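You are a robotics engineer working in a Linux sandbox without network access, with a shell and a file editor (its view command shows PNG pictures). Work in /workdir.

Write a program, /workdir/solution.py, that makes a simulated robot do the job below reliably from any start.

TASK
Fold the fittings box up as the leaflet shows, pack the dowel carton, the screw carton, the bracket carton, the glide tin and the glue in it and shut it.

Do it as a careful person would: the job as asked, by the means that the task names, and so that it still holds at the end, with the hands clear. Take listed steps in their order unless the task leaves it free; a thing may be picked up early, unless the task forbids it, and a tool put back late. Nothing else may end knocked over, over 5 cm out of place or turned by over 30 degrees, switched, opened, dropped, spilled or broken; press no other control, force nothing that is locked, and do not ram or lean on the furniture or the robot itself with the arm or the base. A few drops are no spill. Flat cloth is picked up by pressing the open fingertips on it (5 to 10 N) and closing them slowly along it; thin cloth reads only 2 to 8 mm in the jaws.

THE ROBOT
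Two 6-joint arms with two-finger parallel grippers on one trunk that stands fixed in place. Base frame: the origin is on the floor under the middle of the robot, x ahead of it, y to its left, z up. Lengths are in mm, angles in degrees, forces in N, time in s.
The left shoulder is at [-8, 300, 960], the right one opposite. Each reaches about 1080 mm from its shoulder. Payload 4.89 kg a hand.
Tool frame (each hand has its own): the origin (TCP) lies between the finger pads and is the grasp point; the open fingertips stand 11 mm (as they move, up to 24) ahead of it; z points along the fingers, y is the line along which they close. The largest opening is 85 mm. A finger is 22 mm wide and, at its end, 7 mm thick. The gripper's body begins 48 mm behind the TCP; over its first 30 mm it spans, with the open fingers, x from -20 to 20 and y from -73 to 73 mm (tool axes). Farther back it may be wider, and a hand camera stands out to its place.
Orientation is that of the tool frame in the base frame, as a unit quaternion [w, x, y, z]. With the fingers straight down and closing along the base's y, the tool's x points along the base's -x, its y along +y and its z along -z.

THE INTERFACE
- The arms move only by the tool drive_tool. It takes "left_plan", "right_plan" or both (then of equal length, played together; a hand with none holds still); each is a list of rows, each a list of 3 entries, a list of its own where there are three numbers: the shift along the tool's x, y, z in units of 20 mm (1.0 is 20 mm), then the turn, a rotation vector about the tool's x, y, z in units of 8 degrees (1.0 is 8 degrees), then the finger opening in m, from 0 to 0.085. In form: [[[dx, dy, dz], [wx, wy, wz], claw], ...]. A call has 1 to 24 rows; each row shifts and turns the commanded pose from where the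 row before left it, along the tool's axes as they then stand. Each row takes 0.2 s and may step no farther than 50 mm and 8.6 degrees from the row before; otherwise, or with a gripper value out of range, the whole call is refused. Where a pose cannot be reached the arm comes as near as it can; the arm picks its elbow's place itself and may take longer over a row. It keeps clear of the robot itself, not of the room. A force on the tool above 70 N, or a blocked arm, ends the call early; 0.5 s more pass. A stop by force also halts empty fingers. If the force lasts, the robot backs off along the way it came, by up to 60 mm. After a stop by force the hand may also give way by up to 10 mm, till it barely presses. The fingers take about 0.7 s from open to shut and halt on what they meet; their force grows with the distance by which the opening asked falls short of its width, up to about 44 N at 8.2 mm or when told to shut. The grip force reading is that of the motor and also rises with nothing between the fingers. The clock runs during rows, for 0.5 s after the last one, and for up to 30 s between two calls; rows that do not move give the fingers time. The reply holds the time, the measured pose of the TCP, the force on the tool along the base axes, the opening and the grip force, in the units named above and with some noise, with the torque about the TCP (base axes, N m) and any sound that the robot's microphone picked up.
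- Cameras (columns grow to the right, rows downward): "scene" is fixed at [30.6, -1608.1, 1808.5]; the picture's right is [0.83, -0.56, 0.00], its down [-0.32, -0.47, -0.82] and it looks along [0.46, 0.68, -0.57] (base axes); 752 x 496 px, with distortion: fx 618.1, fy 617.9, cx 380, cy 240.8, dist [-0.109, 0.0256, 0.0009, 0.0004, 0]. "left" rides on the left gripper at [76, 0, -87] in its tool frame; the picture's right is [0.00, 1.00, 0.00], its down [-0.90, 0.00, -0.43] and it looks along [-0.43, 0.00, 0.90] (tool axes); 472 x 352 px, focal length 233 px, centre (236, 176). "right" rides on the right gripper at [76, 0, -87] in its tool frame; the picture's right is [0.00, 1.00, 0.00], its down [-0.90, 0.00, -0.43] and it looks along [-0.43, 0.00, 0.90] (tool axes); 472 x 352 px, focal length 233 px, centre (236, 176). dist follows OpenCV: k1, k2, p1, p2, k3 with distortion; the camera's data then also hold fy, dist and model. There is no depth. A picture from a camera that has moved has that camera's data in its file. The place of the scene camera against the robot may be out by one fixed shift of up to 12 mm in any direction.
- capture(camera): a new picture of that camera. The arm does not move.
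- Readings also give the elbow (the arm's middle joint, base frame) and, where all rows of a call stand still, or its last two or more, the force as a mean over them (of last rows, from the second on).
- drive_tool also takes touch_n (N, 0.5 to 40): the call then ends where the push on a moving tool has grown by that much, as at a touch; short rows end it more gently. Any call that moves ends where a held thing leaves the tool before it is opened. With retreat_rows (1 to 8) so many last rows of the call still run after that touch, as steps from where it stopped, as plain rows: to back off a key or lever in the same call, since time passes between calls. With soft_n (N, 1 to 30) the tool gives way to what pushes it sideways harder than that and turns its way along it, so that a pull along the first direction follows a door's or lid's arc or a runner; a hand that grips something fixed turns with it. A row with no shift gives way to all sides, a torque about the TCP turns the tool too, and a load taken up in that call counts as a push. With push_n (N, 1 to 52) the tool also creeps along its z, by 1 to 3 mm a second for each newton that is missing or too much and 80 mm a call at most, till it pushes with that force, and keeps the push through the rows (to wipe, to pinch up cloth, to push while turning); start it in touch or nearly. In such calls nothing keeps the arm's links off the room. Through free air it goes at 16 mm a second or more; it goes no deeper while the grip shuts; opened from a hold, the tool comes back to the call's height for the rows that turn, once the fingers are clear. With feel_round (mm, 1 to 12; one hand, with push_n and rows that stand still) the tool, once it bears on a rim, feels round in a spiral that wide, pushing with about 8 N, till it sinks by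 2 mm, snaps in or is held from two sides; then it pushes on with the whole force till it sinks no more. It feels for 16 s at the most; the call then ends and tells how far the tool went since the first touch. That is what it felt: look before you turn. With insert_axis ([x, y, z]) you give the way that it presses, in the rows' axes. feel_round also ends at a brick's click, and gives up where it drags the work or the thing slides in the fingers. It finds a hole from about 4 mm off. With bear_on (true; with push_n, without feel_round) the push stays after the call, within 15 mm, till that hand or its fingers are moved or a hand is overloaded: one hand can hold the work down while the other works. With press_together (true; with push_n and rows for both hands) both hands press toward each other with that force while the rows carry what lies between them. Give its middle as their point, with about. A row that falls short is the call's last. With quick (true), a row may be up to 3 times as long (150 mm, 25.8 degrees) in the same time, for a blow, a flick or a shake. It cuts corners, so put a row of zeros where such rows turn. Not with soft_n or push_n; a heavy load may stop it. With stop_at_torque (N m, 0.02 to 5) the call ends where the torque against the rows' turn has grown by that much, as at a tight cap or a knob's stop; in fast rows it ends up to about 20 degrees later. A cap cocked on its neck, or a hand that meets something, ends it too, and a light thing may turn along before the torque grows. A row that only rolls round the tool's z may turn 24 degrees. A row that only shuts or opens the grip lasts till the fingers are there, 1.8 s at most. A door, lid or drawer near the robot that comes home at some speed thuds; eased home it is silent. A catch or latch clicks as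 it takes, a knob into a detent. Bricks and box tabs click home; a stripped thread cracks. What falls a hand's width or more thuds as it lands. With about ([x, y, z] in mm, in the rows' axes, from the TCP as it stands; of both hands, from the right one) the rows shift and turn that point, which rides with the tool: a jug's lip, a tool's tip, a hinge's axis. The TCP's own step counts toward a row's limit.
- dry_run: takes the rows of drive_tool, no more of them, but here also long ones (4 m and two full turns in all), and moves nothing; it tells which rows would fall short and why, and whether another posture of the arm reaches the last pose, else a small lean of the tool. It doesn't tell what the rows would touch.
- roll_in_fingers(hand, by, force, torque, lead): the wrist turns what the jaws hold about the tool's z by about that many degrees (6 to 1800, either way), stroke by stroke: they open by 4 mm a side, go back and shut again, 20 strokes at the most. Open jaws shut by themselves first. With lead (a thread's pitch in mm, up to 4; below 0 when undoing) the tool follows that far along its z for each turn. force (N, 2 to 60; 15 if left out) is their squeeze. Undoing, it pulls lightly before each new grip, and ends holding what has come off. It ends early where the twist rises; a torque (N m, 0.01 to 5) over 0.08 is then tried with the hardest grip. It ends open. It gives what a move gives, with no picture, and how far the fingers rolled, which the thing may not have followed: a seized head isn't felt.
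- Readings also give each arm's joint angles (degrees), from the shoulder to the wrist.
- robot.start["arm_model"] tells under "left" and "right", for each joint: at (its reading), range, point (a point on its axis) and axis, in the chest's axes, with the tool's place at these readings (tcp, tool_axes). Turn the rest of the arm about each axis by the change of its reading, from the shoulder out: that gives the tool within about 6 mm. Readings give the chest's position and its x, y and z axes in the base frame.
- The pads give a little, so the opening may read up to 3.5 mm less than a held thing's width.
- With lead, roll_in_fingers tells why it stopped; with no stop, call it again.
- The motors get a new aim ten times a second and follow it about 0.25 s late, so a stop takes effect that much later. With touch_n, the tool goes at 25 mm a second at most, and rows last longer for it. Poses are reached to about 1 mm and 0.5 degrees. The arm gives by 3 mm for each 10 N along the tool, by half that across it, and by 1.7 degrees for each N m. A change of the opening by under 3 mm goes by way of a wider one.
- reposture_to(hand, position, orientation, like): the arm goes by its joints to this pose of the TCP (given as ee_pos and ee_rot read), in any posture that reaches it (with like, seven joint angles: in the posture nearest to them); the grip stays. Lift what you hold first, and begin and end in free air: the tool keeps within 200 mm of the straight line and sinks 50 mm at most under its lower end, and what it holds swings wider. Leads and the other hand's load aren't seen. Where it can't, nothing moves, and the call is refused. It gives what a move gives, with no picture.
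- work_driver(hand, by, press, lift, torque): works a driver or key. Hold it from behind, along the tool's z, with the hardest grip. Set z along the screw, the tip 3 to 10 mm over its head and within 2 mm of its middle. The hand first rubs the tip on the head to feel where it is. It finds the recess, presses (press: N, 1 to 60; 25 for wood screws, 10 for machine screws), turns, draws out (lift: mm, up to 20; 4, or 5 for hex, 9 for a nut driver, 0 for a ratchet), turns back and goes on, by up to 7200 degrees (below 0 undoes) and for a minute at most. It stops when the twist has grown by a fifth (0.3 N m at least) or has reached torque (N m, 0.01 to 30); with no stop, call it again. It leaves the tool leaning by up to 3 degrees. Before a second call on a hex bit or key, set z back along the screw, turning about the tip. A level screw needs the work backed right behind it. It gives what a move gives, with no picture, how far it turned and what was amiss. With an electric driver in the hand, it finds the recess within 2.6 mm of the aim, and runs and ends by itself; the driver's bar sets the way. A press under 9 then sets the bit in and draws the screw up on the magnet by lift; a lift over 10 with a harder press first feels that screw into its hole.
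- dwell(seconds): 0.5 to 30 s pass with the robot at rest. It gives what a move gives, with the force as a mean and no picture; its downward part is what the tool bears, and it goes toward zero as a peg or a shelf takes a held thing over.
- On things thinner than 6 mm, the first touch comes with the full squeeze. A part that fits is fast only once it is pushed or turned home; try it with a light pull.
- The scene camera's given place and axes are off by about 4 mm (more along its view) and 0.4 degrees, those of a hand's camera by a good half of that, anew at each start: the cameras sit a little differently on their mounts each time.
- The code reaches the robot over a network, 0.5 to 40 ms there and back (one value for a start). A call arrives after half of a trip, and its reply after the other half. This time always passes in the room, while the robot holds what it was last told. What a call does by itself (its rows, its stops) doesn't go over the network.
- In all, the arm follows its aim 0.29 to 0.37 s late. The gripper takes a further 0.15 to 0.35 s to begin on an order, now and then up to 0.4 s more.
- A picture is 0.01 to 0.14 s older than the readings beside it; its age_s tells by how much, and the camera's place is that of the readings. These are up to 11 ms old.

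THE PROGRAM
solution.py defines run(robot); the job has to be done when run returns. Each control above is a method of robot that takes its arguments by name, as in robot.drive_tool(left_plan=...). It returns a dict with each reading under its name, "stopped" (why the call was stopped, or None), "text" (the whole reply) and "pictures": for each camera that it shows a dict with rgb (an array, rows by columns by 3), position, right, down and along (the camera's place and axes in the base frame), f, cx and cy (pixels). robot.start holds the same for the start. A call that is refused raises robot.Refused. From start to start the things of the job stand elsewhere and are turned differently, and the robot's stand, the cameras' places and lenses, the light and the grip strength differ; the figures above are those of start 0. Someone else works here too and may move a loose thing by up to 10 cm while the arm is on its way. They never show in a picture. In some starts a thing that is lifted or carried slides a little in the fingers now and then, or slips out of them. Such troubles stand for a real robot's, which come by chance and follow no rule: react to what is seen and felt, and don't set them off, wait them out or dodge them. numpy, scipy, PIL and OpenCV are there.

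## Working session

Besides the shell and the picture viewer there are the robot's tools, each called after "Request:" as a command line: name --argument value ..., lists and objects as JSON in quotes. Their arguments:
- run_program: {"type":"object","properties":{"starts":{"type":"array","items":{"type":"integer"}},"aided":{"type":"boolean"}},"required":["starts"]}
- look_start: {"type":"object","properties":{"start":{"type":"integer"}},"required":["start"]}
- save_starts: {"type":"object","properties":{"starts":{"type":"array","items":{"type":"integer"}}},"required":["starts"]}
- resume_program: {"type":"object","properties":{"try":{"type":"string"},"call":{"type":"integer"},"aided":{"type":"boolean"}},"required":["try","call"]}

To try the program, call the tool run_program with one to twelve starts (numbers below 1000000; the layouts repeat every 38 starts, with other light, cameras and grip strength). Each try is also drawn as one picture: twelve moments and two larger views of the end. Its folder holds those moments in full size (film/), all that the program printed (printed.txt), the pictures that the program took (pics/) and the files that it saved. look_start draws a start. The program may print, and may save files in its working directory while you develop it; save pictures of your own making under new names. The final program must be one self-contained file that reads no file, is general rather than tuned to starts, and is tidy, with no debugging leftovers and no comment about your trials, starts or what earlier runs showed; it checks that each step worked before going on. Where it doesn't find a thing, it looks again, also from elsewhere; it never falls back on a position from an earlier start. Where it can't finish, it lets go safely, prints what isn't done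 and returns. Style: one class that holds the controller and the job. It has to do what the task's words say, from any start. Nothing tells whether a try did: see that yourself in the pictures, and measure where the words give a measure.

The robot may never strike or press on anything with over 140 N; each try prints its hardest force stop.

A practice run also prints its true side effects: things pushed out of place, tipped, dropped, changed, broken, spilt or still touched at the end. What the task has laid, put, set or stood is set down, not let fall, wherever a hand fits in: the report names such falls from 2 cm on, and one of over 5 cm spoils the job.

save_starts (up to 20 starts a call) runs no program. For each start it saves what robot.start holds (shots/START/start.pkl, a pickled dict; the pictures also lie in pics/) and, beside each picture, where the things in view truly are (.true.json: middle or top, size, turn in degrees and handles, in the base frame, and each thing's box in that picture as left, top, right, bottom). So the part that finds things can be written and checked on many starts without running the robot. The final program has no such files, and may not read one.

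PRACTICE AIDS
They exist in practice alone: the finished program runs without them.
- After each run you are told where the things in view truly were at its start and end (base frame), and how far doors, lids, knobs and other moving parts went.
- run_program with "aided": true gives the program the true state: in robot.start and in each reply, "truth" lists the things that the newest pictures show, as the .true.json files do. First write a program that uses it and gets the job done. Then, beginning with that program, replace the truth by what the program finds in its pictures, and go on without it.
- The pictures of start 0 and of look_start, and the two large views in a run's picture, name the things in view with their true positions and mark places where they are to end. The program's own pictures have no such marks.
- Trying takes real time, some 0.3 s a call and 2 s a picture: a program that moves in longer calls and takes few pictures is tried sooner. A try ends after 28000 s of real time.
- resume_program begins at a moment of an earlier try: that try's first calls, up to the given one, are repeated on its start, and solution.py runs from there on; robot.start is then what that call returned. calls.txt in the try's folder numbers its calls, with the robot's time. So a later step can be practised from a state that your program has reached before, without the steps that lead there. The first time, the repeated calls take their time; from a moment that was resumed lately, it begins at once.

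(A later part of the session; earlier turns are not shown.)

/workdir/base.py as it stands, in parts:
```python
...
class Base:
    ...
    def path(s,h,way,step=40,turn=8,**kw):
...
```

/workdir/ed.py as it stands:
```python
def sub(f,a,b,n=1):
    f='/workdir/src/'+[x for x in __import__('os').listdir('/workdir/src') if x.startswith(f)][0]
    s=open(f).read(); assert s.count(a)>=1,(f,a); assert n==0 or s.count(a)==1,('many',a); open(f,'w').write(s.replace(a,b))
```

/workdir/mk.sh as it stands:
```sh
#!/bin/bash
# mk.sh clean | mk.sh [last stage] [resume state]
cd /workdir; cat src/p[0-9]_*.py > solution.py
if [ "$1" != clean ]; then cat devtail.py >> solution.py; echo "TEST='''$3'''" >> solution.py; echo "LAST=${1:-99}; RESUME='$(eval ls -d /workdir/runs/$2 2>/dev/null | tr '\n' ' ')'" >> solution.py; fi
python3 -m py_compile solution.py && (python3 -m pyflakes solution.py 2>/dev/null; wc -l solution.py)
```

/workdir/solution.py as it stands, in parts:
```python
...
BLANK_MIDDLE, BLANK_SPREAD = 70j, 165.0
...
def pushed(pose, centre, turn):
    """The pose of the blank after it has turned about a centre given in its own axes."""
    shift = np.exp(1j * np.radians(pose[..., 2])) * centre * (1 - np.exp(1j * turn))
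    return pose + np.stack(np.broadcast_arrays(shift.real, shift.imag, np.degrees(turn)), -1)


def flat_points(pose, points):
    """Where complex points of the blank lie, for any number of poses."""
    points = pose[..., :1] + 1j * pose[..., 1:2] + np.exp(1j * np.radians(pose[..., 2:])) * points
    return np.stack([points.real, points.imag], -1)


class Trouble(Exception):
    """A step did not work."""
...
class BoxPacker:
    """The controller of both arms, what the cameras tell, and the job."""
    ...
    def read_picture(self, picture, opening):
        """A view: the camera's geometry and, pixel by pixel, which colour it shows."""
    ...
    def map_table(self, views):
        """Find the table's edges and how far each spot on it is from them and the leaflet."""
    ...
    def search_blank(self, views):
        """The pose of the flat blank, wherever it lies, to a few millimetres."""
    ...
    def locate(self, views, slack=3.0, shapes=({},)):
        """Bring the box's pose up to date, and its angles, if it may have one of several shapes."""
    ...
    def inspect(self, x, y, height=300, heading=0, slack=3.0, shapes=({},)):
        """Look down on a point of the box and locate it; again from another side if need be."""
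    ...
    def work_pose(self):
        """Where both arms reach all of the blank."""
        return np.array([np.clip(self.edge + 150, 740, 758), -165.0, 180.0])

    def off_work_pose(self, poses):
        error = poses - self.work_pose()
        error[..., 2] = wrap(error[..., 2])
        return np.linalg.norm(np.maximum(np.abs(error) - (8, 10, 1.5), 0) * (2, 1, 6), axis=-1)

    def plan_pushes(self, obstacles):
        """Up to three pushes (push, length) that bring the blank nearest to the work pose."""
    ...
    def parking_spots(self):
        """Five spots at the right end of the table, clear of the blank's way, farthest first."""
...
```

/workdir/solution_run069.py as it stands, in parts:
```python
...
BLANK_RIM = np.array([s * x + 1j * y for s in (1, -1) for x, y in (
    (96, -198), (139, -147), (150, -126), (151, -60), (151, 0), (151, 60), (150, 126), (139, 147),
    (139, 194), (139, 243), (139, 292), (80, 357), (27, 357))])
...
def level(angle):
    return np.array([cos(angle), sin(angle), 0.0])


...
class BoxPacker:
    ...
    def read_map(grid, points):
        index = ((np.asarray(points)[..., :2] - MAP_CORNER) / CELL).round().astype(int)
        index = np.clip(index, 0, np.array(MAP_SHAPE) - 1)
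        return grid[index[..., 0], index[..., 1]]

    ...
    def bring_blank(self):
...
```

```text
truly, parts that move: fittings box right front ear turns from 90 (shut) to 0 (open) degrees: -0 at the start, -68.7 to 157.3 on the way, 89.6 at the end; fittings box right side turns from 90 (shut) to 0 (open) degrees: 0 at the start, 0 to 157.8 on the way, 89.9 at the end; fittings box right back ear turns from 90 (shut) to 0 (open) degrees: 0 at the start, -68.6 to 159.2 on the way, 90.6 at the end; fittings box front wall turns from 90 (shut) to 0 (open) degrees: -0 at the start, -0 to 90.5 on the way, 89.5 at the end; fittings box wall top turns from 90 (shut) to 0 (open) degrees: -0 at the start, -0 to 98.5 on the way, 82.5 at the end; fittings box inner wall turns from 90 (shut) to 0 (open) degrees: -0 at the start, -0.9 to 101.3 on the way, 96.6 at the end; fittings box back wall turns from 90 (shut) to 0 (open) degrees: -0 at the start, -0.2 to 90.5 on the way, 90.5 at the end; fittings box right lid wing turns from 90 (shut) to 0 (open) degrees: 0 at the start, 0 to 109.3 on the way, 87.9 at the end
The glide tin slipped; picking it up again.
The glide tin slipped; picking it up again.
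The box is folded, packed and shut.

start 121: the program ran to its end; ended at 289 s after 122 calls; force stops 0; side effects: none; picture: runs/070_start121/film.png
truly, at the start (base frame, mm): fittings box middle [780.0, -492.0, 741.0], turned 137.0 degrees; dowel carton middle [684.0, -115.0, 753.0], turned -67.0 degrees; fittings box inside top [779.0, -493.0, 743.0], turned 137.0 degrees; screw carton middle [821.0, -226.0, 752.0], turned -163.0 degrees; bracket carton middle [779.0, -118.0, 754.0], turned -66.0 degrees; glide tin middle [677.0, -245.0, 751.0], turned -106.0 degrees; glue middle [868.0, -129.0, 750.0], turned 114.0 degrees; fittings box right lid wing middle [537.0, -580.0, 741.0], turned to 0.0 degrees (shut 90.0, open 0.0); fittings box right back ear middle [609.0, -490.0, 741.0], turned to 0.0 degrees (shut 90.0, open 0.0); fittings box lid middle [624.0, -658.0, 741.0], turned to -0.0 degrees (shut 90.0, open 0.0); fittings box lid flap middle [551.0, -736.0, 741.0], turned to -0.0 degrees (shut 90.0, open 0.0); fittings box right side middle [688.0, -405.0, 741.0], turned to 0.0 degrees (shut 90.0, open 0.0); fittings box back wall middle [700.0, -577.0, 741.0], turned to -0.0 degrees (shut 90.0, open 0.0)
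truly, at the end (base frame, mm): fittings box middle [730.0, -181.0, 741.0], turned 178.0 degrees; dowel carton middle [651.0, -935.0, 753.0], turned 139.0 degrees; fittings box inside top [730.0, -183.0, 743.0], turned 178.0 degrees; screw carton middle [736.0, -986.0, 752.0], turned 140.0 degrees; bracket carton middle [812.0, -840.0, 754.0], turned -29.0 degrees; glide tin middle [651.0, -1026.0, 751.0], turned -165.0 degrees; glue middle [736.0, -896.0, 750.0], turned 145.0 degrees; fittings box lid flap middle [720.0, -516.0, 742.0], turned to -0.1 degrees (shut 90.0, open 0.0); fittings box right lid wing middle [607.0, -409.0, 742.0], turned to -0.0 degrees (shut 90.0, open 0.0); fittings box lid middle [723.0, -409.0, 742.0], turned to 0.0 degrees (shut 90.0, open 0.0); fittings box inner wall middle [736.0, -8.0, 742.0], turned to -0.0 degrees (shut 90.0, open 0.0); fittings box right front ear middle [608.0, -60.0, 742.0], turned to 0.0 degrees (shut 90.0, open 0.0); fittings box left lid wing middle [840.0, -416.0, 742.0], turned to 0.0 degrees (shut 90.0, open 0.0); fittings box wall top middle [735.0, -36.0, 742.0], turned to -0.0 degrees (shut 90.0, open 0.0); fittings box right back ear middle [600.0, -293.0, 742.0], turned to 0.0 degrees (shut 90.0, open 0.0); fittings box front wall middle [734.0, -64.0, 742.0], turned to 0.0 degrees (shut 90.0, open 0.0)
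truly, parts that move: fittings box right lid wing turns from 90 (shut) to 0 (open) degrees: 0 at the start, 0 to 0 on the way, -0 at the end; fittings box right back ear turns from 90 (shut) to 0 (open) degrees: 0 at the start, 0 to 0 on the way, 0 at the end; fittings box lid turns from 90 (shut) to 0 (open) degrees: -0 at the start, -0 to -0 on the way, 0 at the end; fittings box lid flap turns from 90 (shut) to 0 (open) degrees: -0 at the start, -0.1 to -0 on the way, -0.1 at the end; fittings box right side turns from 90 (shut) to 0 (open) degrees: 0 at the start, 0 to 0 on the way, 0 at the end; fittings box back wall turns from 90 (shut) to 0 (open) degrees: -0 at the start, -0 to -0 on the way, -0 at the end; fittings box left lid wing turns from 90 (shut) to 0 (open) degrees: 0 at the start, 0 to 0 on the way, 0 at the end; fittings box left back ear turns from 90 (shut) to 0 (open) degrees: 0 at the start, 0 to 0 on the way, 0 at the end
Could not bring the blank before both hands: the blank could not be brought within reach of both hands.
Could not bring the blank before both hands: the blank could not be brought within reach of both hands.
Could not bring the blank before both hands: the blank could not be brought within reach of both hands.
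Could not bring the blank before both hands: the blank could not be brought within reach of both hands.
Not done: bring the blank before both hands; measure the blank; raise the sides; turn the back ears in; turn the front ears in; raise and lock the front wall; crease the flap and the wings; raise the back wall; turn the box; pack the fittings; shut the box; take the hands away.

start 122: the program ran to its end; ended at 1071 s after 470 calls; force stops 0; side effects: none; picture: runs/070_start122/film.png
truly, at the start (base frame, mm): fittings box middle [849.0, -490.0, 741.0], turned 162.0 degrees; dowel carton middle [733.0, -230.0, 753.0], turned 144.0 degrees; fittings box inside top [848.0, -492.0, 743.0], turned 162.0 degrees; screw carton middle [705.0, -123.0, 752.0], turned 174.0 degrees; bracket carton middle [1020.0, -236.0, 754.0], turned 108.0 degrees; glide tin middle [973.0, -98.0, 751.0], turned 32.0 degrees; glue middle [879.0, -175.0, 750.0], turned 138.0 degrees; fittings box right back ear middle [692.0, -561.0, 741.0], turned to 0.0 degrees (shut 90.0, open 0.0); fittings box right lid wing middle [666.0, -674.0, 741.0], turned to 0.0 degrees (shut 90.0, open 0.0); fittings box right side middle [728.0, -451.0, 741.0], turned to 0.0 degrees (shut 90.0, open 0.0); fittings box back wall middle [812.0, -601.0, 741.0], turned to -0.0 degrees (shut 90.0, open 0.0); fittings box lid middle [778.0, -707.0, 741.0], turned to 0.0 degrees (shut 90.0, open 0.0); fittings box lid flap middle [744.0, -809.0, 741.0], turned to 0.0 degrees (shut 90.0, open 0.0); fittings box right front ear middle [765.0, -339.0, 741.0], turned to -0.0 degrees (shut 90.0, open 0.0)
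truly, at the end (base frame, mm): fittings box middle [753.0, -44.0, 741.0], turned 95.0 degrees; dowel carton middle [778.0, 6.0, 756.0], turned -85.0 degrees; fittings box inside top [751.0, -44.0, 743.0], turned 95.0 degrees; screw carton middle [719.0, -102.0, 755.0], turned -85.0 degrees; bracket carton middle [707.0, 10.0, 757.0], turned 94.0 degrees; glide tin middle [713.0, -45.0, 754.0], turned 111.0 degrees; fittings box lid middle [748.0, -44.0, 789.0], turned to 91.4 degrees (shut 90.0, open 0.0); fittings box wall top middle [841.0, -37.0, 792.0], turned to 82.2 degrees (shut 90.0, open 0.0); fittings box left lid wing middle [759.0, -141.0, 769.0], turned to 87.9 degrees (shut 90.0, open 0.0); fittings box left side middle [761.0, -145.0, 767.0], turned to 89.9 degrees (shut 90.0, open 0.0); fittings box inner wall middle [837.0, -37.0, 768.0], turned to 96.9 degrees (shut 90.0, open 0.0); fittings box front wall middle [844.0, -36.0, 767.0], turned to 89.5 degrees (shut 90.0, open 0.0); fittings box back wall middle [662.0, -51.0, 767.0], turned to 90.5 degrees (shut 90.0, open 0.0); fittings box right lid wing middle [743.0, 54.0, 769.0], turned to 87.9 degrees (shut 90.0, open 0.0); fittings box right front ear middle [835.0, 35.0, 767.0], turned to 89.6 degrees (shut 90.0, open 0.0); fittings box right side middle [745.0, 58.0, 767.0], turned to 89.9 degrees (shut 90.0, open 0.0)
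truly, parts that move: fittings box right back ear turns from 90 (shut) to 0 (open) degrees: 0 at the start, -71.5 to 157.8 on the way, 89.9 at the end; fittings box right lid wing turns from 90 (shut) to 0 (open) degrees: 0 at the start, -0.1 to 111 on the way, 87.9 at the end; fittings box right side turns from 90 (shut) to 0 (open) degrees: 0 at the start, 0 to 158.7 on the way, 89.9 at the end; fittings box back wall turns from 90 (shut) to 0 (open) degrees: -0 at the start, -0.2 to 90.5 on the way, 90.5 at the end; fittings box lid turns from 90 (shut) to 0 (open) degrees: 0 at the start, -0.3 to 91.4 on the way, 91.4 at the end; fittings box lid flap turns from 90 (shut) to 0 (open) degrees: 0 at the start, -0.1 to 165.4 on the way, 97.7 at the end; fittings box right front ear turns from 90 (shut) to 0 (open) degrees: -0 at the start, -71.5 to 156.6 on the way, 89.6 at the end; fittings box left lid wing turns from 90 (shut) to 0 (open) degrees: 0 at the start, 0 to 109.5 on the way, 87.9 at the end
The box is folded, packed and shut.

start 123: the program ran to its end; ended at 1142 s after 507 calls; force stops 0; side effects: none; picture: runs/070_start123/film.png
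truly, at the start (base frame, mm): fittings box middle [828.0, -539.0, 741.0], turned 176.0 degrees; dowel carton middle [762.0, -268.0, 753.0], turned 20.0 degrees; fittings box inside top [828.0, -541.0, 743.0], turned 176.0 degrees; screw carton middle [849.0, -176.0, 752.0], turned 38.0 degrees; bracket carton middle [743.0, -62.0, 754.0], turned -106.0 degrees; glide tin middle [670.0, -264.0, 751.0], turned -165.0 degrees; glue middle [641.0, -123.0, 750.0], turned -85.0 degrees; fittings box right side middle [702.0, -531.0, 741.0], turned to 0.0 degrees (shut 90.0, open 0.0); fittings box right back ear middle [694.0, -647.0, 741.0], turned to 0.0 degrees (shut 90.0, open 0.0); fittings box right front ear middle [710.0, -413.0, 741.0], turned to -0.0 degrees (shut 90.0, open 0.0); fittings box right lid wing middle [696.0, -762.0, 741.0], turned to 0.0 degrees (shut 90.0, open 0.0)
truly, at the end (base frame, mm): fittings box middle [732.0, -73.0, 741.0], turned 94.0 degrees; dowel carton middle [759.0, -25.0, 756.0], turned 94.0 degrees; fittings box inside top [731.0, -74.0, 743.0], turned 94.0 degrees; screw carton middle [696.0, -132.0, 755.0], turned 94.0 degrees; bracket carton middle [689.0, -19.0, 757.0], turned 94.0 degrees; glide tin middle [693.0, -75.0, 754.0], turned -77.0 degrees; glue middle [766.0, -114.0, 753.0], turned -86.0 degrees; fittings box lid middle [728.0, -74.0, 788.0], turned to 91.7 degrees (shut 90.0, open 0.0); fittings box wall top middle [821.0, -67.0, 792.0], turned to 82.0 degrees (shut 90.0, open 0.0); fittings box left lid wing middle [737.0, -171.0, 769.0], turned to 87.9 degrees (shut 90.0, open 0.0); fittings box left side middle [740.0, -175.0, 767.0], turned to 89.7 degrees (shut 90.0, open 0.0); fittings box inner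 wall middle [817.0, -67.0, 768.0], turned to 97.1 degrees (shut 90.0, open 0.0); fittings box front wall middle [824.0, -67.0, 767.0], turned to 89.5 degrees (shut 90.0, open 0.0); fittings box left front ear middle [826.0, -139.0, 767.0], turned to 89.6 degrees (shut 90.0, open 0.0); fittings box back wall middle [641.0, -80.0, 767.0], turned to 90.5 degrees (shut 90.0, open 0.0); fittings box right front ear middle [815.0, 5.0, 767.0], turned to 89.6 degrees (shut 90.0, open 0.0)
truly, parts that move: fittings box right side turns from 90 (shut) to 0 (open) degrees: 0 at the start, 0 to 158.3 on the way, 90 at the end; fittings box right back ear turns from 90 (shut) to 0 (open) degrees: 0 at the start, -70.2 to 160.2 on the way, 90.8 at the end; fittings box right front ear turns from 90 (shut) to 0 (open) degrees: -0 at the start, -70.2 to 157.9 on the way, 89.6 at the end; fittings box right lid wing turns from 90 (shut) to 0 (open) degrees: 0 at the start, 0 to 108.7 on the way, 87.9 at the end; fittings box lid flap turns from 90 (shut) to 0 (open) degrees: 0 at the start, -0.1 to 165.7 on the way, 98.8 at the end; fittings box lid turns from 90 (shut) to 0 (open) degrees: 0 at the start, -0.1 to 91.7 on the way, 91.7 at the end; fittings box back wall turns from 90 (shut) to 0 (open) degrees: -0 at the start, -0.2 to 90.5 on the way, 90.5 at the end; fittings box front wall turns from 90 (shut) to 0 (open) degrees: -0 at the start, -0.1 to 90.6 on the way, 89.5 at the end
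The bracket carton slipped; picking it up again.
The box is folded, packed and shut.
```

```bash
cd /workdir; cp solution.py solution_run070.py; ls runs/070_start116/pics | grep png | tr '\n' ' '; echo; ls runs/070_start121/pics | grep png | tr '\n' ' '; echo; cat runs/070_start116/pics/$(ls runs/070_start116/pics | grep json | sed -n 5p); echo; tail -32 runs/070_start116/calls.txt | tr '\n' ';'; echo; tail -45 runs/070_start121/calls.txt | tr '\n' ';'
```

```text
000_left.png 000_right.png 000_scene.png 004_right.png 006_right.png 009_right.png 011_right.png 014_right.png 016_right.png 019_right.png 022_right.png 024_right.png 037_right.png 039_right.png 052_right.png 054_right.png 067_right.png 069_right.png 082_right.png 084_right.png 095_right.png 097_right.png 109_right.png 121_right.png 128_right.png 135_right.png 141_right.png 
000_left.png 000_right.png 000_scene.png 004_right.png 006_right.png 009_right.png 011_right.png 014_right.png 016_right.png 019_right.png 021_right.png 034_right.png 036_right.png 049_right.png 052_right.png 067_right.png 070_right.png 083_right.png 085_right.png 096_right.png 109_right.png 126_right.png 133_right.png 140_right.png 147_right.png 
{"position": [560.7, -499.3, 1174.0], "right": [0.0327, 0.9994, 0.0067], "down": [0.8137, -0.0306, 0.5804], "along": [0.5803, -0.0135, -0.8142], "f": 233.3, "cx": 236.0, "cy": 176.0, "age_s": 0.028}
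88 187.4 s drive_tool;89 188.8 s drive_tool;90 189.9 s drive_tool;91 190.7 s drive_tool;92 193.7 s drive_tool;93 196.9 s drive_tool;94 197.8 s drive_tool;95 198.8 s drive_tool;96 202.6 s drive_tool;97 202.6 s capture;98 205.9 s drive_tool;99 207.1 s drive_tool;100 209.1 s drive_tool;101 211.1 s drive_tool;102 214.1 s drive_tool;103 214.1 s capture;104 217.3 s drive_tool;105 218.5 s drive_tool;106 220.5 s drive_tool;107 222.6 s drive_tool;108 225.6 s drive_tool;109 225.6 s capture;110 228.8 s drive_tool;111 230.1 s drive_tool;112 232.1 s drive_tool;113 234.1 s drive_tool;114 237.1 s drive_tool;115 237.1 s capture;116 240.3 s drive_tool;117 241.5 s drive_tool;118 243.8 s drive_tool;119 245.8 s drive_tool;
78 170.0 s drive_tool;79 171.1 s drive_tool;80 171.9 s drive_tool;81 175.6 s drive_tool;82 177.5 s drive_tool;83 178.3 s drive_tool;84 179.3 s drive_tool;85 183.1 s drive_tool;86 183.1 s capture;87 192.9 s drive_tool;88 194.3 s drive_tool;89 195.8 s drive_tool;90 196.6 s drive_tool;91 197.4 s drive_tool;92 200.6 s drive_tool;93 203.9 s drive_tool;94 207.3 s drive_tool;95 210.7 s drive_tool;96 213.4 s drive_tool;97 214.2 s drive_tool;98 215.4 s drive_tool;99 220.6 s drive_tool;100 220.6 s capture;101 229.3 s drive_tool;102 230.5 s drive_tool;103 232.5 s drive_tool;104 234.5 s drive_tool;105 238.2 s drive_tool;106 238.2 s capture;107 247.0 s drive_tool;108 248.2 s drive_tool;109 250.2 s drive_tool;110 252.2 s drive_tool;111 255.8 s drive_tool;112 255.8 s capture;113 265.6 s drive_tool;114 266.8 s drive_tool;115 268.8 s drive_tool;116 270.9 s drive_tool;117 274.5 s drive_tool;118 274.5 s capture;119 283.4 s drive_tool;120 284.6 s drive_tool;121 286.6 s drive_tool;122 288.6 s drive_tool;
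```

View /workdir/runs/070_start116/film.png

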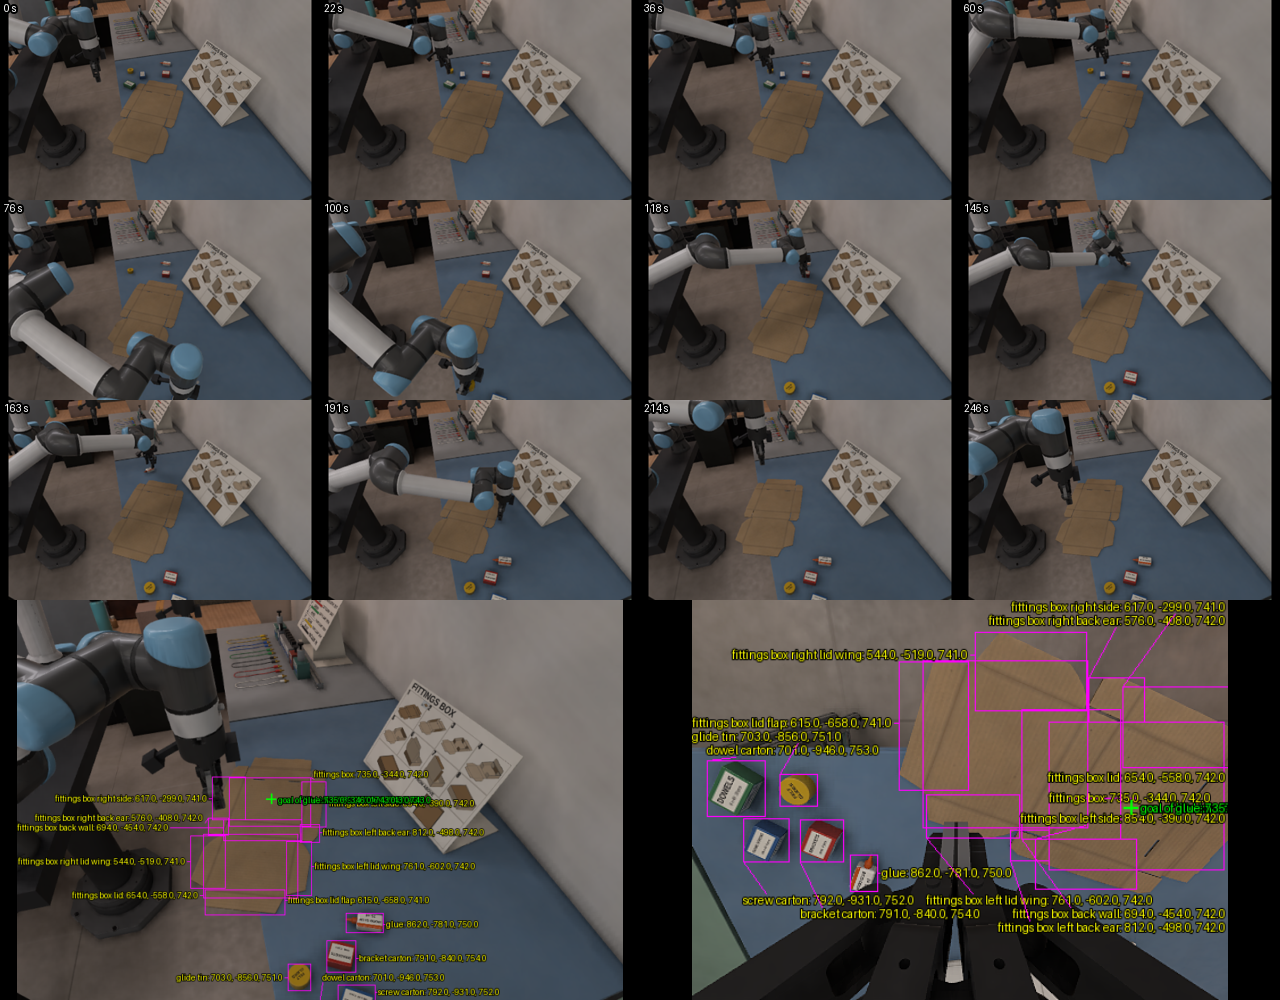

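View /workdir/runs/070_start121/film.png

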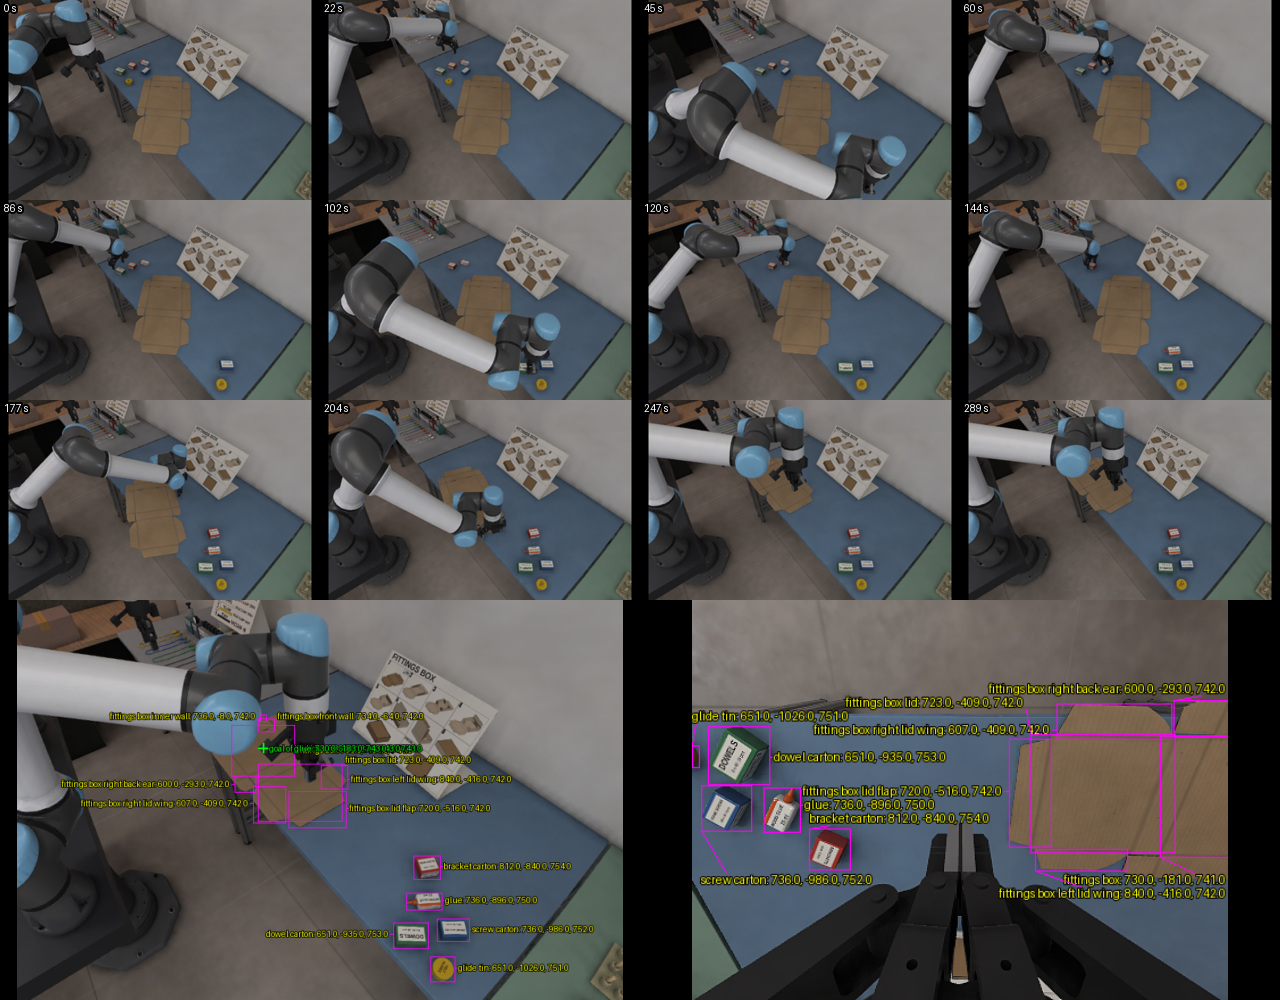

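```bash
cd /workdir; cat > rp.py <<'E'
import sys,glob,json,os,cv2,numpy as np,time
from solution import *
np.set_printoptions(precision=1,suppress=True,linewidth=200)
def load(d):
    out=[]
    for f in sorted(glob.glob(d+'/pics/*_right.png'),key=lambda f:int(os.path.basename(f).split('_')[0]))[1:]:
        p=json.load(open(f[:-3]+'json')); p['rgb']=cv2.imread(f)[...,::-1]; p['n']=os.path.basename(f)[:3]; out.append(p)
    return out
def fresh():
    b=BoxPacker.__new__(BoxPacker); b.table_colour=None; b.mount_error=np.zeros(6); b.angles={}; b.items={}; b.box=None; return b
def surveyed(d):
    P=load(d); b=fresh(); V=[b.read_picture(p,0) for p in P[:3]]
    b.map_table(V); b.box=b.search_blank(V); b.locate(V); return b,P
def show(plan): return [(np.round(p[0]),p[2],round(1/p[4]),int(L)) for p,L in plan]
if __name__=='__main__':
  for d,names in (('runs/070_start116',('109','121','128')),('runs/070_start121',('096','109','126','133'))):
    b,P=surveyed(d); print(d,b.edge,b.box,b.work_pose()); spots=b.parking_spots()
    for p in P:
        if p['n'] in names:
            ok=b.locate([b.read_picture(p,0)]); plan=b.plan_pushes(spots)
            print(p['n'],ok,b.box,'off %.1f'%b.off_work_pose(b.box),'middle-edge %.1f'%(flat_points(b.box,BLANK_MIDDLE)[0,0]-b.edge),show(plan))
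            if plan:
                q,L=plan[0]; b.box=pushed(b.box,q[3],q[4]*L); print('    predicted',b.box)
E
python3 rp.py
```

```text
runs/070_start116 645.0 [ 826.9 -401.8  148.2] [ 758. -165.  180.]
109 True [ 827.3 -401.6  148.4] off 314.6 middle-edge 145.6 [(np.complex128(-151+31j), 85, 542, 100), (np.complex128(-13+356j), 85, 463, 180)]
    predicted [ 739.6 -331.2  159. ]
121 True [ 732.3 -347.8  159.1] off 211.3 middle-edge 62.4 []
128 True [ 732.3 -347.6  159.1] off 211.1 middle-edge 62.3 []
runs/070_start121 595.0 [ 776.8 -489.4  136.8] [ 745. -165.  180.]
096 True [ 777.2 -489.4  136.8] off 404.8 middle-edge 134.3 [(np.complex128(-151-31j), 85, 216, 60), (np.complex128(-26+356j), 85, 567, 270)]
    predicted [ 712.6 -443.7  152.7]
109 True [ 705.3 -447.7  151.6] off 323.2 middle-edge 77.0 [(np.complex128(-26+356j), 85, 567, 270)]
    predicted [ 741.5 -180.7  178.9]
126 True [ 726.8 -178.3  178.3] off 20.8 middle-edge 129.6 []
133 True [ 726.5 -178.6  178.2] off 21.4 middle-edge 129.3 []
```

```bash
cd /workdir; python3 - <<'E'
from ed import sub
sub('p3',"""        lengths = np.r_[0:60:10, 60:120:20, 120:361:30]
        beam, best = [(0.0, self.box, [])], (5 * self.off_work_pose(self.box), [])
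""","""        brink = min(self.edge + 65, flat_points(self.box, BLANK_MIDDLE)[0, 0] - 4)
        lengths, worthwhile = np.r_[0:60:10, 60:120:20, 120:361:30], self.off_work_pose(self.box) - 6
        beam, best = [(0.0, self.box, [])], (np.inf, [])
""")
sub('p3',"[..., 0, 0] > self.edge + 65))","[..., 0, 0] > brink))")
sub('p3',"                if cost + 5 * off < best[0]:","                if off < worthwhile and cost + 5 * off < best[0]:")
sub('p3',"""        for _ in range(14):
            self.inspect(0, 80, 320)
            if self.off_work_pose(self.box) < 15:
                return
            plan = self.plan_pushes([item['pose'] for item in self.items.values()])
            if not plan:
                break
""","""        \"\"\"Push the blank to the work pose, or as near to it as pushes will bring it.\"\"\"
        for tries_left in range(13, -1, -1):
            self.inspect(0, 80, 320)
            off = self.off_work_pose(self.box)
            plan = tries_left and off > 15 and self.plan_pushes([item['pose'] for item in self.items.values()])
            if not plan:
                break
""")
sub('p3',"""        raise Trouble('the blank could not be brought within reach of both hands')""","""        if off > 45:
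            raise Trouble('the blank could not be brought within reach of both hands')""")
E
./mk.sh clean; awk 'length>112' solution.py; nproc; free -g | head -2; python3 rp.py
for d in runs/068_* runs/067_*; do awk '/===== 2/,/===== 3/' $d/log.txt | grep "= locate\|= plan" | sed 's/np.complex128//g; s/np.int64//g' | cut -c1-130; echo; done | head -70
```

```text
1808 solution.py
2
               total        used        free      shared  buff/cache   available
Mem:               3           0           3           0           0           3
runs/070_start116 645.0 [ 826.9 -401.8  148.2] [ 758. -165.  180.]
109 True [ 827.3 -401.6  148.4] off 314.6 middle-edge 145.6 [(np.complex128(-151+31j), 85, 542, 100), (np.complex128(-13+356j), 85, 463, 180)]
    predicted [ 739.6 -331.2  159. ]
121 True [ 732.3 -347.8  159.1] off 211.3 middle-edge 62.4 [(np.complex128(-13+356j), 85, 463, 180)]
    predicted [ 757.3 -172.   181.4]
128 True [ 732.3 -347.6  159.1] off 211.1 middle-edge 62.3 [(np.complex128(-13+356j), 85, 463, 180)]
    predicted [ 757.3 -171.7  181.4]
runs/070_start121 595.0 [ 776.8 -489.4  136.8] [ 745. -165.  180.]
096 True [ 777.2 -489.4  136.8] off 404.8 middle-edge 134.3 [(np.complex128(-151-31j), 85, 216, 60), (np.complex128(-26+356j), 85, 567, 270)]
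    predicted [ 712.6 -443.7  152.7]
109 True [ 705.3 -447.7  151.6] off 323.2 middle-edge 77.0 [(np.complex128(-26+356j), 85, 567, 270)]
    predicted [ 741.5 -180.7  178.9]
126 True [ 726.8 -178.3  178.3] off 20.8 middle-edge 129.6 [(np.complex128(26+356j), 85, 1197, 30)]
    predicted [ 732.8 -149.3  179.7]
133 True [ 726.5 -178.6  178.2] off 21.4 middle-edge 129.3 [(np.complex128(151+31j), 85, -1945, 10)]
    predicted [ 736.8 -178.9  178. ]
   = locate True [ 831.4 -398.6  148.2] err[1.4 0.4 0.2]
   = plan_pushes [((-151-31j), 85, 171, (80)), ((13+356j), 85, 2453, (180))]
   = locate True [ 725.6 -359.7  170. ] err[-0.4  0.3  0. ]
   = plan_pushes [((26+356j), 85, 1197, (150)), ((-26+356j), 85, 2139, (50))]
   = locate True [ 747.9 -215.2  177.2] err[-0.1 -0.2  0.2]
   = plan_pushes [((26+356j), 85, 1197, (50))]
   = locate True [ 752.6 -166.6  179.3] err[-0.4  0.4  0.3]

   = locate True [ 834.1 -543.   190.7] err[0.1 0.  0.7]
   = plan_pushes [((52+356j), 40, -1631, (80)), ((-13+356j), 85, 1134, (80)), ((-26+356j), 85, -1198, (240))]
   = locate True [ 831.7 -507.4  189.7] err[-0.3 -0.4  0.7]
   = plan_pushes [((13+356j), 85, 2453, (80)), ((-26+356j), 85, -1198, (270))]
   = locate True [ 818.9 -426.9  191.6] err[-0.1  0.1  0.6]
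   = plan_pushes [((-26+356j), 85, -1198, (270))]
   = locate True [ 789.1 -173.   178.8] err[ 0.1 -0.  -0.2]
   = plan_pushes [((-151+31j), 85, 1944, (30))]
   = locate True [ 758.7 -173.9  179.9] err[ 0.7  0.1 -0.1]

   = locate True [ 766.2 -369.   175.1] err[-2.8 -2.   0.1]
   = plan_pushes [((-26+356j), 85, 2139, (210))]
   = locate True [ 750.3 -161.4  180.5] err[-1.7 -2.4 -0.5]

   = locate True [ 833.9 -539.   175.2] err[ 2.9 -2.   0.2]
   = plan_pushes [((-151+31j), 85, 542, (60)), ((356j), 85, 10000000, (360))]
   = locate True [ 770.9 -532.3  181.5] err[ 2.9 -2.3  0.5]
   = plan_pushes [((356j), 85, 10000000, (360))]
   = locate True [ 768.8 -355.4  181.3] err[ 2.8 -2.4  0.3]
   = plan_pushes [((-13+356j), 85, -2455, (180))]
   = locate True [ 771.1 -177.7  177. ] err[ 2.1 -2.7 -0. ]
   = plan_pushes [((-151+0j), 85, 260, (20))]
   = locate True [ 749.6 -176.6  180.6] err[ 2.6 -2.6 -0.4]

   = locate True [ 775.2 -469.5  197.5] err[-2.8 -4.5 -0.5]
   = plan_pushes [((13+356j), 85, -1135, (300))]
   = locate True [ 765.9 -404.4  193.7] err[-3.1 -4.4 -0.3]
   = plan_pushes [((13+356j), 85, -1135, (240))]
   = locate True [ 760.8 -168.3  181.4] err[-3.2 -4.3  0.4]
   = plan_pushes [((-151+31j), 85, -1182, (10))]
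   = locate True [ 748.3 -170.2  181.3] err[-2.7 -4.2  0.3]

   = locate True [ 824.2 -504.4  172.3] err[-2.8 -0.4  0.3]
   = plan_pushes [((-13+356j), 85, 463, (150)), ((-26+356j), 85, -1198, (210))]
   = locate True [ 823.8 -489.   174.1] err[-3.2 -1.   0.1]
   = plan_pushes [((-26+356j), 85, 567, (150)), ((-26+356j), 85, -1198, (180))]
   = locate True [ 817.3 -444.   178.5] err[-3.7 -1.   0.5]
   = plan_pushes [((-26+356j), 85, 2139, (210)), ((-26+356j), 85, -1198, (80))]
   = locate True [ 808.7 -387.7  180.7] err[-3.3 -0.7  0.7]
   = plan_pushes [((-26+356j), 85, 2139, (120)), ((-26+356j), 85, -1198, (100))]
   = locate True [ 789.1 -268.9  184.1] err[-2.9 -0.9  0.1]
   = plan_pushes [((-26+356j), 85, -1198, (120))]
   = locate True [ 778.8 -154.1  179.2] err[-4.2 -1.1  0.2]
   = plan_pushes [((-151+0j), 85, 870, (20))]
   = locate True [ 752.5 -157.5  180.7] err[-3.5 -0.5  0.7]

   = locate True [ 736.6 -515.   170.1] err[1.6 0.  0.1]
   = plan_pushes [((-26+356j), 85, 2139, (240)), ((13+356j), 85, 2453, (120))]
   = locate True [ 737.4 -274.1  176.4] err[1.4 0.9 0.4]
   = plan_pushes [((13+356j), 85, 2453, (100))]
   = locate True [ 740.5 -251.1  176.7] err[ 1.5  0.9 -0.3]
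   = plan_pushes [((13+356j), 85, 2453, (80))]
   = locate True [ 745.6 -172.3  178.7] err[ 1.6  0.7 -0.3]

   = locate True [ 791.5 -424.5  181.6] err[-1.5 -3.5 -0.4]
   = plan_pushes [((-26+356j), 85, 2139, (80)), ((-13+356j), 85, -2455, (180))]
   = locate True [ 779.3 -348.4  183.8] err[-0.7 -3.4 -0.2]
   = plan_pushes [((-13+356j), 85, -2455, (180))]
   = locate True [ 777.7 -323.7  183. ] err[-1.3 -3.7  0. ]
   = plan_pushes [((-13+356j), 85, -2455, (150))]
   = locate True [ 775.6 -280.9  182.1] err[-1.4 -3.9  0.1]
   = plan_pushes [((-13+356j), 85, -2455, (120))]
```

```bash
cd /workdir; cat > mc.py <<'E'
import sys,glob,pickle,numpy as np,time
from rp import *
from multiprocessing import Pool
def scene(d):
    b,P=surveyed(d); return b
def trial(a):
    d,seed=a; r=np.random.default_rng(seed)
    try: b=scene(d)
    except Exception as e: return f'{d[5:]} survey {e!r}'
    true=b.box+r.normal(0,1,3)*(3,3,1); bias=r.normal(0,1,3)*(3,3,.4); b.box=true+bias
    try: spots=b.parking_spots()
    except Trouble as e: return f'{d[5:]} {e}'
    b.items={i:{'pose':s} for i,s in enumerate(spots)}; S={'t':true,'n':0,'lo':999,'gap':999}
    def inspect(*a): b.box=S['t']+bias+r.normal(0,1,3)*(.5,.5,.2)
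    def push(q,L):
        if r.random()<.25: L*=r.uniform(.1,1)
        t=pushed(S['t'],q[3],q[4]*L); k=np.sqrt(L/150)
        S['t']=t+r.normal(0,1,3)*(8,6,1.6)*k; S['n']+=1
        S['lo']=min(S['lo'],flat_points(S['t'],BLANK_MIDDLE)[0,0]-b.edge)
        S['gap']=min(S['gap'],b.read_map(b.leaflet_gap,flat_points(S['t'],BLANK_RIM)).min())
    b.inspect,b.push_blank=inspect,push
    try: b.bring_blank(); res='ok'
    except Trouble: res='FAIL'
    return f"{d[5:]} {res} n={S['n']} off={b.off_work_pose(b.box):.0f} edge={b.edge:.0f} min_middle={S['lo']:.0f} leaflet={S['gap']:.0f} {S['t']}"
if __name__=='__main__':
    L={}
    for d in sorted(glob.glob('runs/06[0-9]_start*')+glob.glob('runs/07*_start*')):
        if len(glob.glob(d+'/pics/*_right.png'))>30 or d>'runs/069': L[int(d.split('start')[1])%38]=d
    print(len(L),'layouts; missing',[k for k in range(38) if k not in L],flush=True)
    with Pool(2) as p:
        for s in p.imap(trial,[(L[k],k+100*int(sys.argv[1])) for k in sorted(L)]): print(s,flush=True)
E
export OMP_NUM_THREADS=1 OPENBLAS_NUM_THREADS=1; time timeout 570 python3 mc.py 1
```

```text
38 layouts; missing []
070_start114 ok n=3 off=2 edge=600 min_middle=142 leaflet=110 [ 755.  -150.6  177.8]
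070_start115 ok n=2 off=8 edge=595 min_middle=154 leaflet=117 [ 748.8 -182.1  180.3]
070_start116 ok n=4 off=2 edge=645 min_middle=121 leaflet=37 [ 770.3 -155.4  180.5]
070_start117 ok n=4 off=0 edge=600 min_middle=115 leaflet=98 [ 750.4 -174.   179.1]
070_start118 ok n=2 off=6 edge=645 min_middle=123 leaflet=126 [ 768.3 -161.8  179.9]
070_start119 ok n=2 off=11 edge=595 min_middle=133 leaflet=90 [ 741.3 -185.1  180.1]
070_start120 ok n=3 off=0 edge=595 min_middle=147 leaflet=30 [ 742.  -165.7  179.8]
070_start121 ok n=4 off=4 edge=595 min_middle=77 leaflet=155 [ 739.4 -175.8  178.4]
070_start122 ok n=3 off=0 edge=645 min_middle=100 leaflet=160 [ 758.5 -170.8  181.1]
070_start123 ok n=3 off=1 edge=595 min_middle=147 leaflet=35 [ 740.6 -159.   180.8]
068_start48 ok n=1 off=14 edge=595 min_middle=143 leaflet=116 [ 733.2 -160.4  183.5]
066_start11 ok n=3 off=3 edge=595 min_middle=130 leaflet=125 [ 750.9 -178.5  177.8]
064_start12 ok n=4 off=0 edge=595 min_middle=149 leaflet=50 [ 746.3 -166.   180.6]
067_start13 ok n=1 off=3 edge=645 min_middle=109 leaflet=146 [ 754.8 -162.9  179.3]
068_start52 ok n=3 off=0 edge=600 min_middle=150 leaflet=40 [ 751.3 -166.   178.9]
067_start15 ok n=3 off=5 edge=600 min_middle=145 leaflet=88 [ 742.2 -165.6  182.7]
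066_start16 ok n=2 off=3 edge=600 min_middle=164 leaflet=99 [ 763.2 -151.4  180.5]
064_start17 ok n=1 off=13 edge=645 min_middle=92 leaflet=202 [ 739.2 -167.2  177.9]
066_start18 ok n=2 off=0 edge=595 min_middle=158 leaflet=117 [ 753.  -165.6  180. ]
066_start19 ok n=3 off=0 edge=600 min_middle=154 leaflet=81 [ 754.6 -163.6  179.5]
067_start20 ok n=2 off=0 edge=640 min_middle=126 leaflet=100 [ 765.  -177.6  180.6]
066_start21 ok n=3 off=2 edge=645 min_middle=126 leaflet=128 [ 769.8 -160.8  181. ]
068_start60 ok n=1 off=6 edge=595 min_middle=147 leaflet=171 [ 739.3 -171.1  182.6]
066_start23 ok n=3 off=9 edge=600 min_middle=163 leaflet=46 [ 759.9 -177.9  182.3]
069_start100 ok n=3 off=1 edge=595 min_middle=151 leaflet=80 [ 746.7 -155.4  179.4]
069_start101 ok n=4 off=0 edge=645 min_middle=118 leaflet=86 [ 763.4 -162.3  179.7]
069_start102 ok n=4 off=5 edge=595 min_middle=127 leaflet=101 [ 746.6 -145.7  180.8]
069_start103 ok n=2 off=6 edge=650 min_middle=106 leaflet=140 [ 753.5 -166.1  181.8]
069_start104 ok n=3 off=13 edge=595 min_middle=126 leaflet=76 [ 755.9 -169.7  177.4]
069_start105 ok n=3 off=0 edge=650 min_middle=92 leaflet=110 [ 763.8 -157.9  180. ]
069_start106 ok n=3 off=0 edge=600 min_middle=127 leaflet=65 [ 746.4 -173.6  179.7]
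069_start107 ok n=3 off=4 edge=640 min_middle=98 leaflet=70 [ 764.1 -177.2  177. ]
069_start108 ok n=2 off=10 edge=600 min_middle=121 leaflet=116 [ 749.3 -188.3  182.5]
069_start109 ok n=2 off=0 edge=645 min_middle=120 leaflet=125 [ 764.6 -167.   180.3]
069_start110 ok n=5 off=2 edge=600 min_middle=95 leaflet=199 [ 745.6 -158.8  178.8]
069_start111 ok n=3 off=0 edge=595 min_middle=162 leaflet=30 [ 755.  -170.   181.4]
070_start112 ok n=2 off=9 edge=640 min_middle=104 leaflet=121 [ 741.7 -156.7  182. ]
070_start113 ok n=2 off=13 edge=600 min_middle=163 leaflet=70 [ 759.4 -183.7  183.2]
real	4m46.385s
user	9m14.757s
sys	0m1.601s
```

```bash
cd /workdir; python3 - <<'E'
s=open('mc.py').read()
s=s.replace("    def inspect(*a): b.box=","""    when=r.integers(0,3)
    def inspect(*a):
        if S['n']==when and not S.get('moved'):
            for _ in range(50):
                a=r.uniform(0,360); t=S['t']+np.r_[level(a)[:2]*r.uniform(50,100),r.uniform(-15,15)]; rim=flat_points(t,BLANK_RIM)
                if b.read_map(b.leaflet_gap,rim).min()>5 and flat_points(t,BLANK_MIDDLE)[0,0]>b.edge+40 and min(np.linalg.norm(rim-s,axis=1).min() for s in spots)>45:
                    S['t']=S['moved0']=t; S['moved']=1; break
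        b.box=""").replace("{S['t']}\"","{S['t']} from {S.get('moved0')}\"")
open('mc2.py','w').write(s)
E
export OMP_NUM_THREADS=1 OPENBLAS_NUM_THREADS=1; time timeout 575 python3 mc2.py 2 | cut -c5-
```

```text
ayouts; missing []
start114 ok n=4 off=2 edge=600 min_middle=83 leaflet=115 [ 755.5 -176.1  178.4] from [ 679.8 -328.7  169.4]
start115 ok n=3 off=4 edge=595 min_middle=151 leaflet=115 [ 748.4 -162.   182.3] from [ 793.7 -295.4  170.1]
start116 ok n=5 off=13 edge=645 min_middle=83 leaflet=90 [ 774.  -160.4  177.9] from [ 796.9 -322.5  147.9]
start117 ok n=5 off=0 edge=600 min_middle=128 leaflet=35 [ 748.  -171.9  177.8] from [ 729.1 -451.1  183.4]
start118 ok n=3 off=3 edge=645 min_middle=110 leaflet=80 [ 756.8 -178.3  178.9] from [ 820.4 -364.8  201. ]
start119 ok n=4 off=0 edge=595 min_middle=134 leaflet=92 [ 745.  -161.8  179.2] from [ 670.3 -461.7  175.5]
start120 ok n=3 off=6 edge=595 min_middle=155 leaflet=21 [ 747.1 -163.6  182.5] from [ 829.2 -479.3  189.8]
start121 ok n=4 off=3 edge=595 min_middle=75 leaflet=135 [ 750.6 -158.9  181.8] from [ 757.9 -407.8  142.9]
start122 ok n=3 off=6 edge=645 min_middle=114 leaflet=120 [ 756.2 -170.7  182.5] from [ 734.1 -495.7  189.8]
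start123 ok n=4 off=3 edge=595 min_middle=151 leaflet=27 [ 746.3 -178.   179.9] from [ 790.6 -454.8  196.3]
start48 ok n=2 off=14 edge=595 min_middle=99 leaflet=145 [ 727.1 -168.6  178.2] from [ 675.7 -348.5  179.2]
start11 ok n=6 off=0 edge=595 min_middle=75 leaflet=85 [ 746.8 -156.7  181.3] from [764.2 -98.2 174.4]
start12 ok n=7 off=0 edge=595 min_middle=103 leaflet=45 [ 739.3 -159.   179. ] from [718.  -85.6 171. ]
start13 ok n=3 off=1 edge=645 min_middle=109 leaflet=129 [ 755.8 -165.6  179.4] from [ 748.7 -344.6  191.2]
start52 FAIL n=0 off=468 edge=600 min_middle=999 leaflet=999 [ 853.9 -597.7  188.8] from [ 853.9 -597.7  188.8]
start15 ok n=5 off=8 edge=600 min_middle=135 leaflet=75 [ 739.3 -163.2  183.3] from [ 799.4 -553.5  187. ]
start16 ok n=4 off=0 edge=600 min_middle=105 leaflet=127 [ 744.  -173.5  179.8] from [ 700.6 -522.7  167.8]
start17 ok n=2 off=13 edge=645 min_middle=126 leaflet=103 [ 771.5 -184.6  179.5] from [ 871.9 -379.7  180.6]
start18 ok n=3 off=2 edge=595 min_middle=122 leaflet=160 [ 746.8 -167.5  182. ] from [ 746.8 -219.2  187.3]
start19 ok n=5 off=4 edge=600 min_middle=144 leaflet=68 [ 743.3 -174.8  180.7] from [ 828.3 -517.6  188.8]
start20 ok n=1 off=12 edge=640 min_middle=109 leaflet=158 [ 746.2 -188.7  181.9] from [ 818.9 -381.8  189.7]
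start21 ok n=3 off=1 edge=645 min_middle=106 leaflet=160 [ 751.  -173.   179.7] from [ 745.5 -267.7  191. ]
start60 ok n=3 off=8 edge=595 min_middle=140 leaflet=119 [ 755.  -182.9  178.2] from [ 699.  -482.1  197.8]
start23 ok n=7 off=13 edge=600 min_middle=114 leaflet=45 [ 738.2 -153.1  178.5] from [750.3 -78.1 180.1]
start100 ok n=3 off=1 edge=595 min_middle=151 leaflet=48 [ 748.  -159.2  178.4] from [ 768.6 -181.4  167.1]
start101 ok n=3 off=7 edge=645 min_middle=91 leaflet=140 [ 749.7 -171.   181.2] from [ 671.  -501.3  197.7]
start102 ok n=5 off=10 edge=595 min_middle=127 leaflet=66 [ 741.2 -181.   177.2] from [ 672.2 -291.8  201.6]
start103 ok n=3 off=1 edge=650 min_middle=104 leaflet=20 [ 755.  -171.1  179. ] from [ 881.4 -484.3  177.8]
start104 ok n=5 off=10 edge=595 min_middle=82 leaflet=91 [ 742.5 -149.8  179.8] from [777.9 -89.9 182.8]
start105 ok n=3 off=14 edge=650 min_middle=123 leaflet=110 [ 771.2 -168.6  181.7] from [ 795.1 -312.5  177.4]
start106 ok n=3 off=6 edge=600 min_middle=112 leaflet=80 [ 742.8 -178.   178. ] from [ 691.1 -309.1  171.7]
start107 ok n=5 off=0 edge=640 min_middle=93 leaflet=76 [ 748.6 -155.5  179.1] from [ 723.6 -327.9  170.2]
start108 ok n=5 off=0 edge=600 min_middle=125 leaflet=89 [ 744.2 -156.7  179.6] from [ 719.6 -539.2  158.6]
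start109 ok n=2 off=0 edge=645 min_middle=113 leaflet=141 [ 756.6 -154.2  181.1] from [ 779.  -424.   177.4]
start110 ok n=6 off=1 edge=600 min_middle=110 leaflet=160 [ 748.3 -167.7  177.9] from [ 783.2 -455.7  149.1]
start111 ok n=4 off=0 edge=595 min_middle=115 leaflet=84 [ 737.5 -170.3  181.4] from [ 689.1 -323.9  192.4]
start112 ok n=4 off=3 edge=640 min_middle=109 leaflet=143 [ 746.5 -171.4  181.9] from [ 759.3 -484.7  189.4]
start113 ok n=5 off=0 edge=600 min_middle=66 leaflet=57 [ 753.7 -159.3  180.9] from [731.4 -79.8 188.4]
real	6m27.548s
user	12m28.853s
sys	0m1.666s
```

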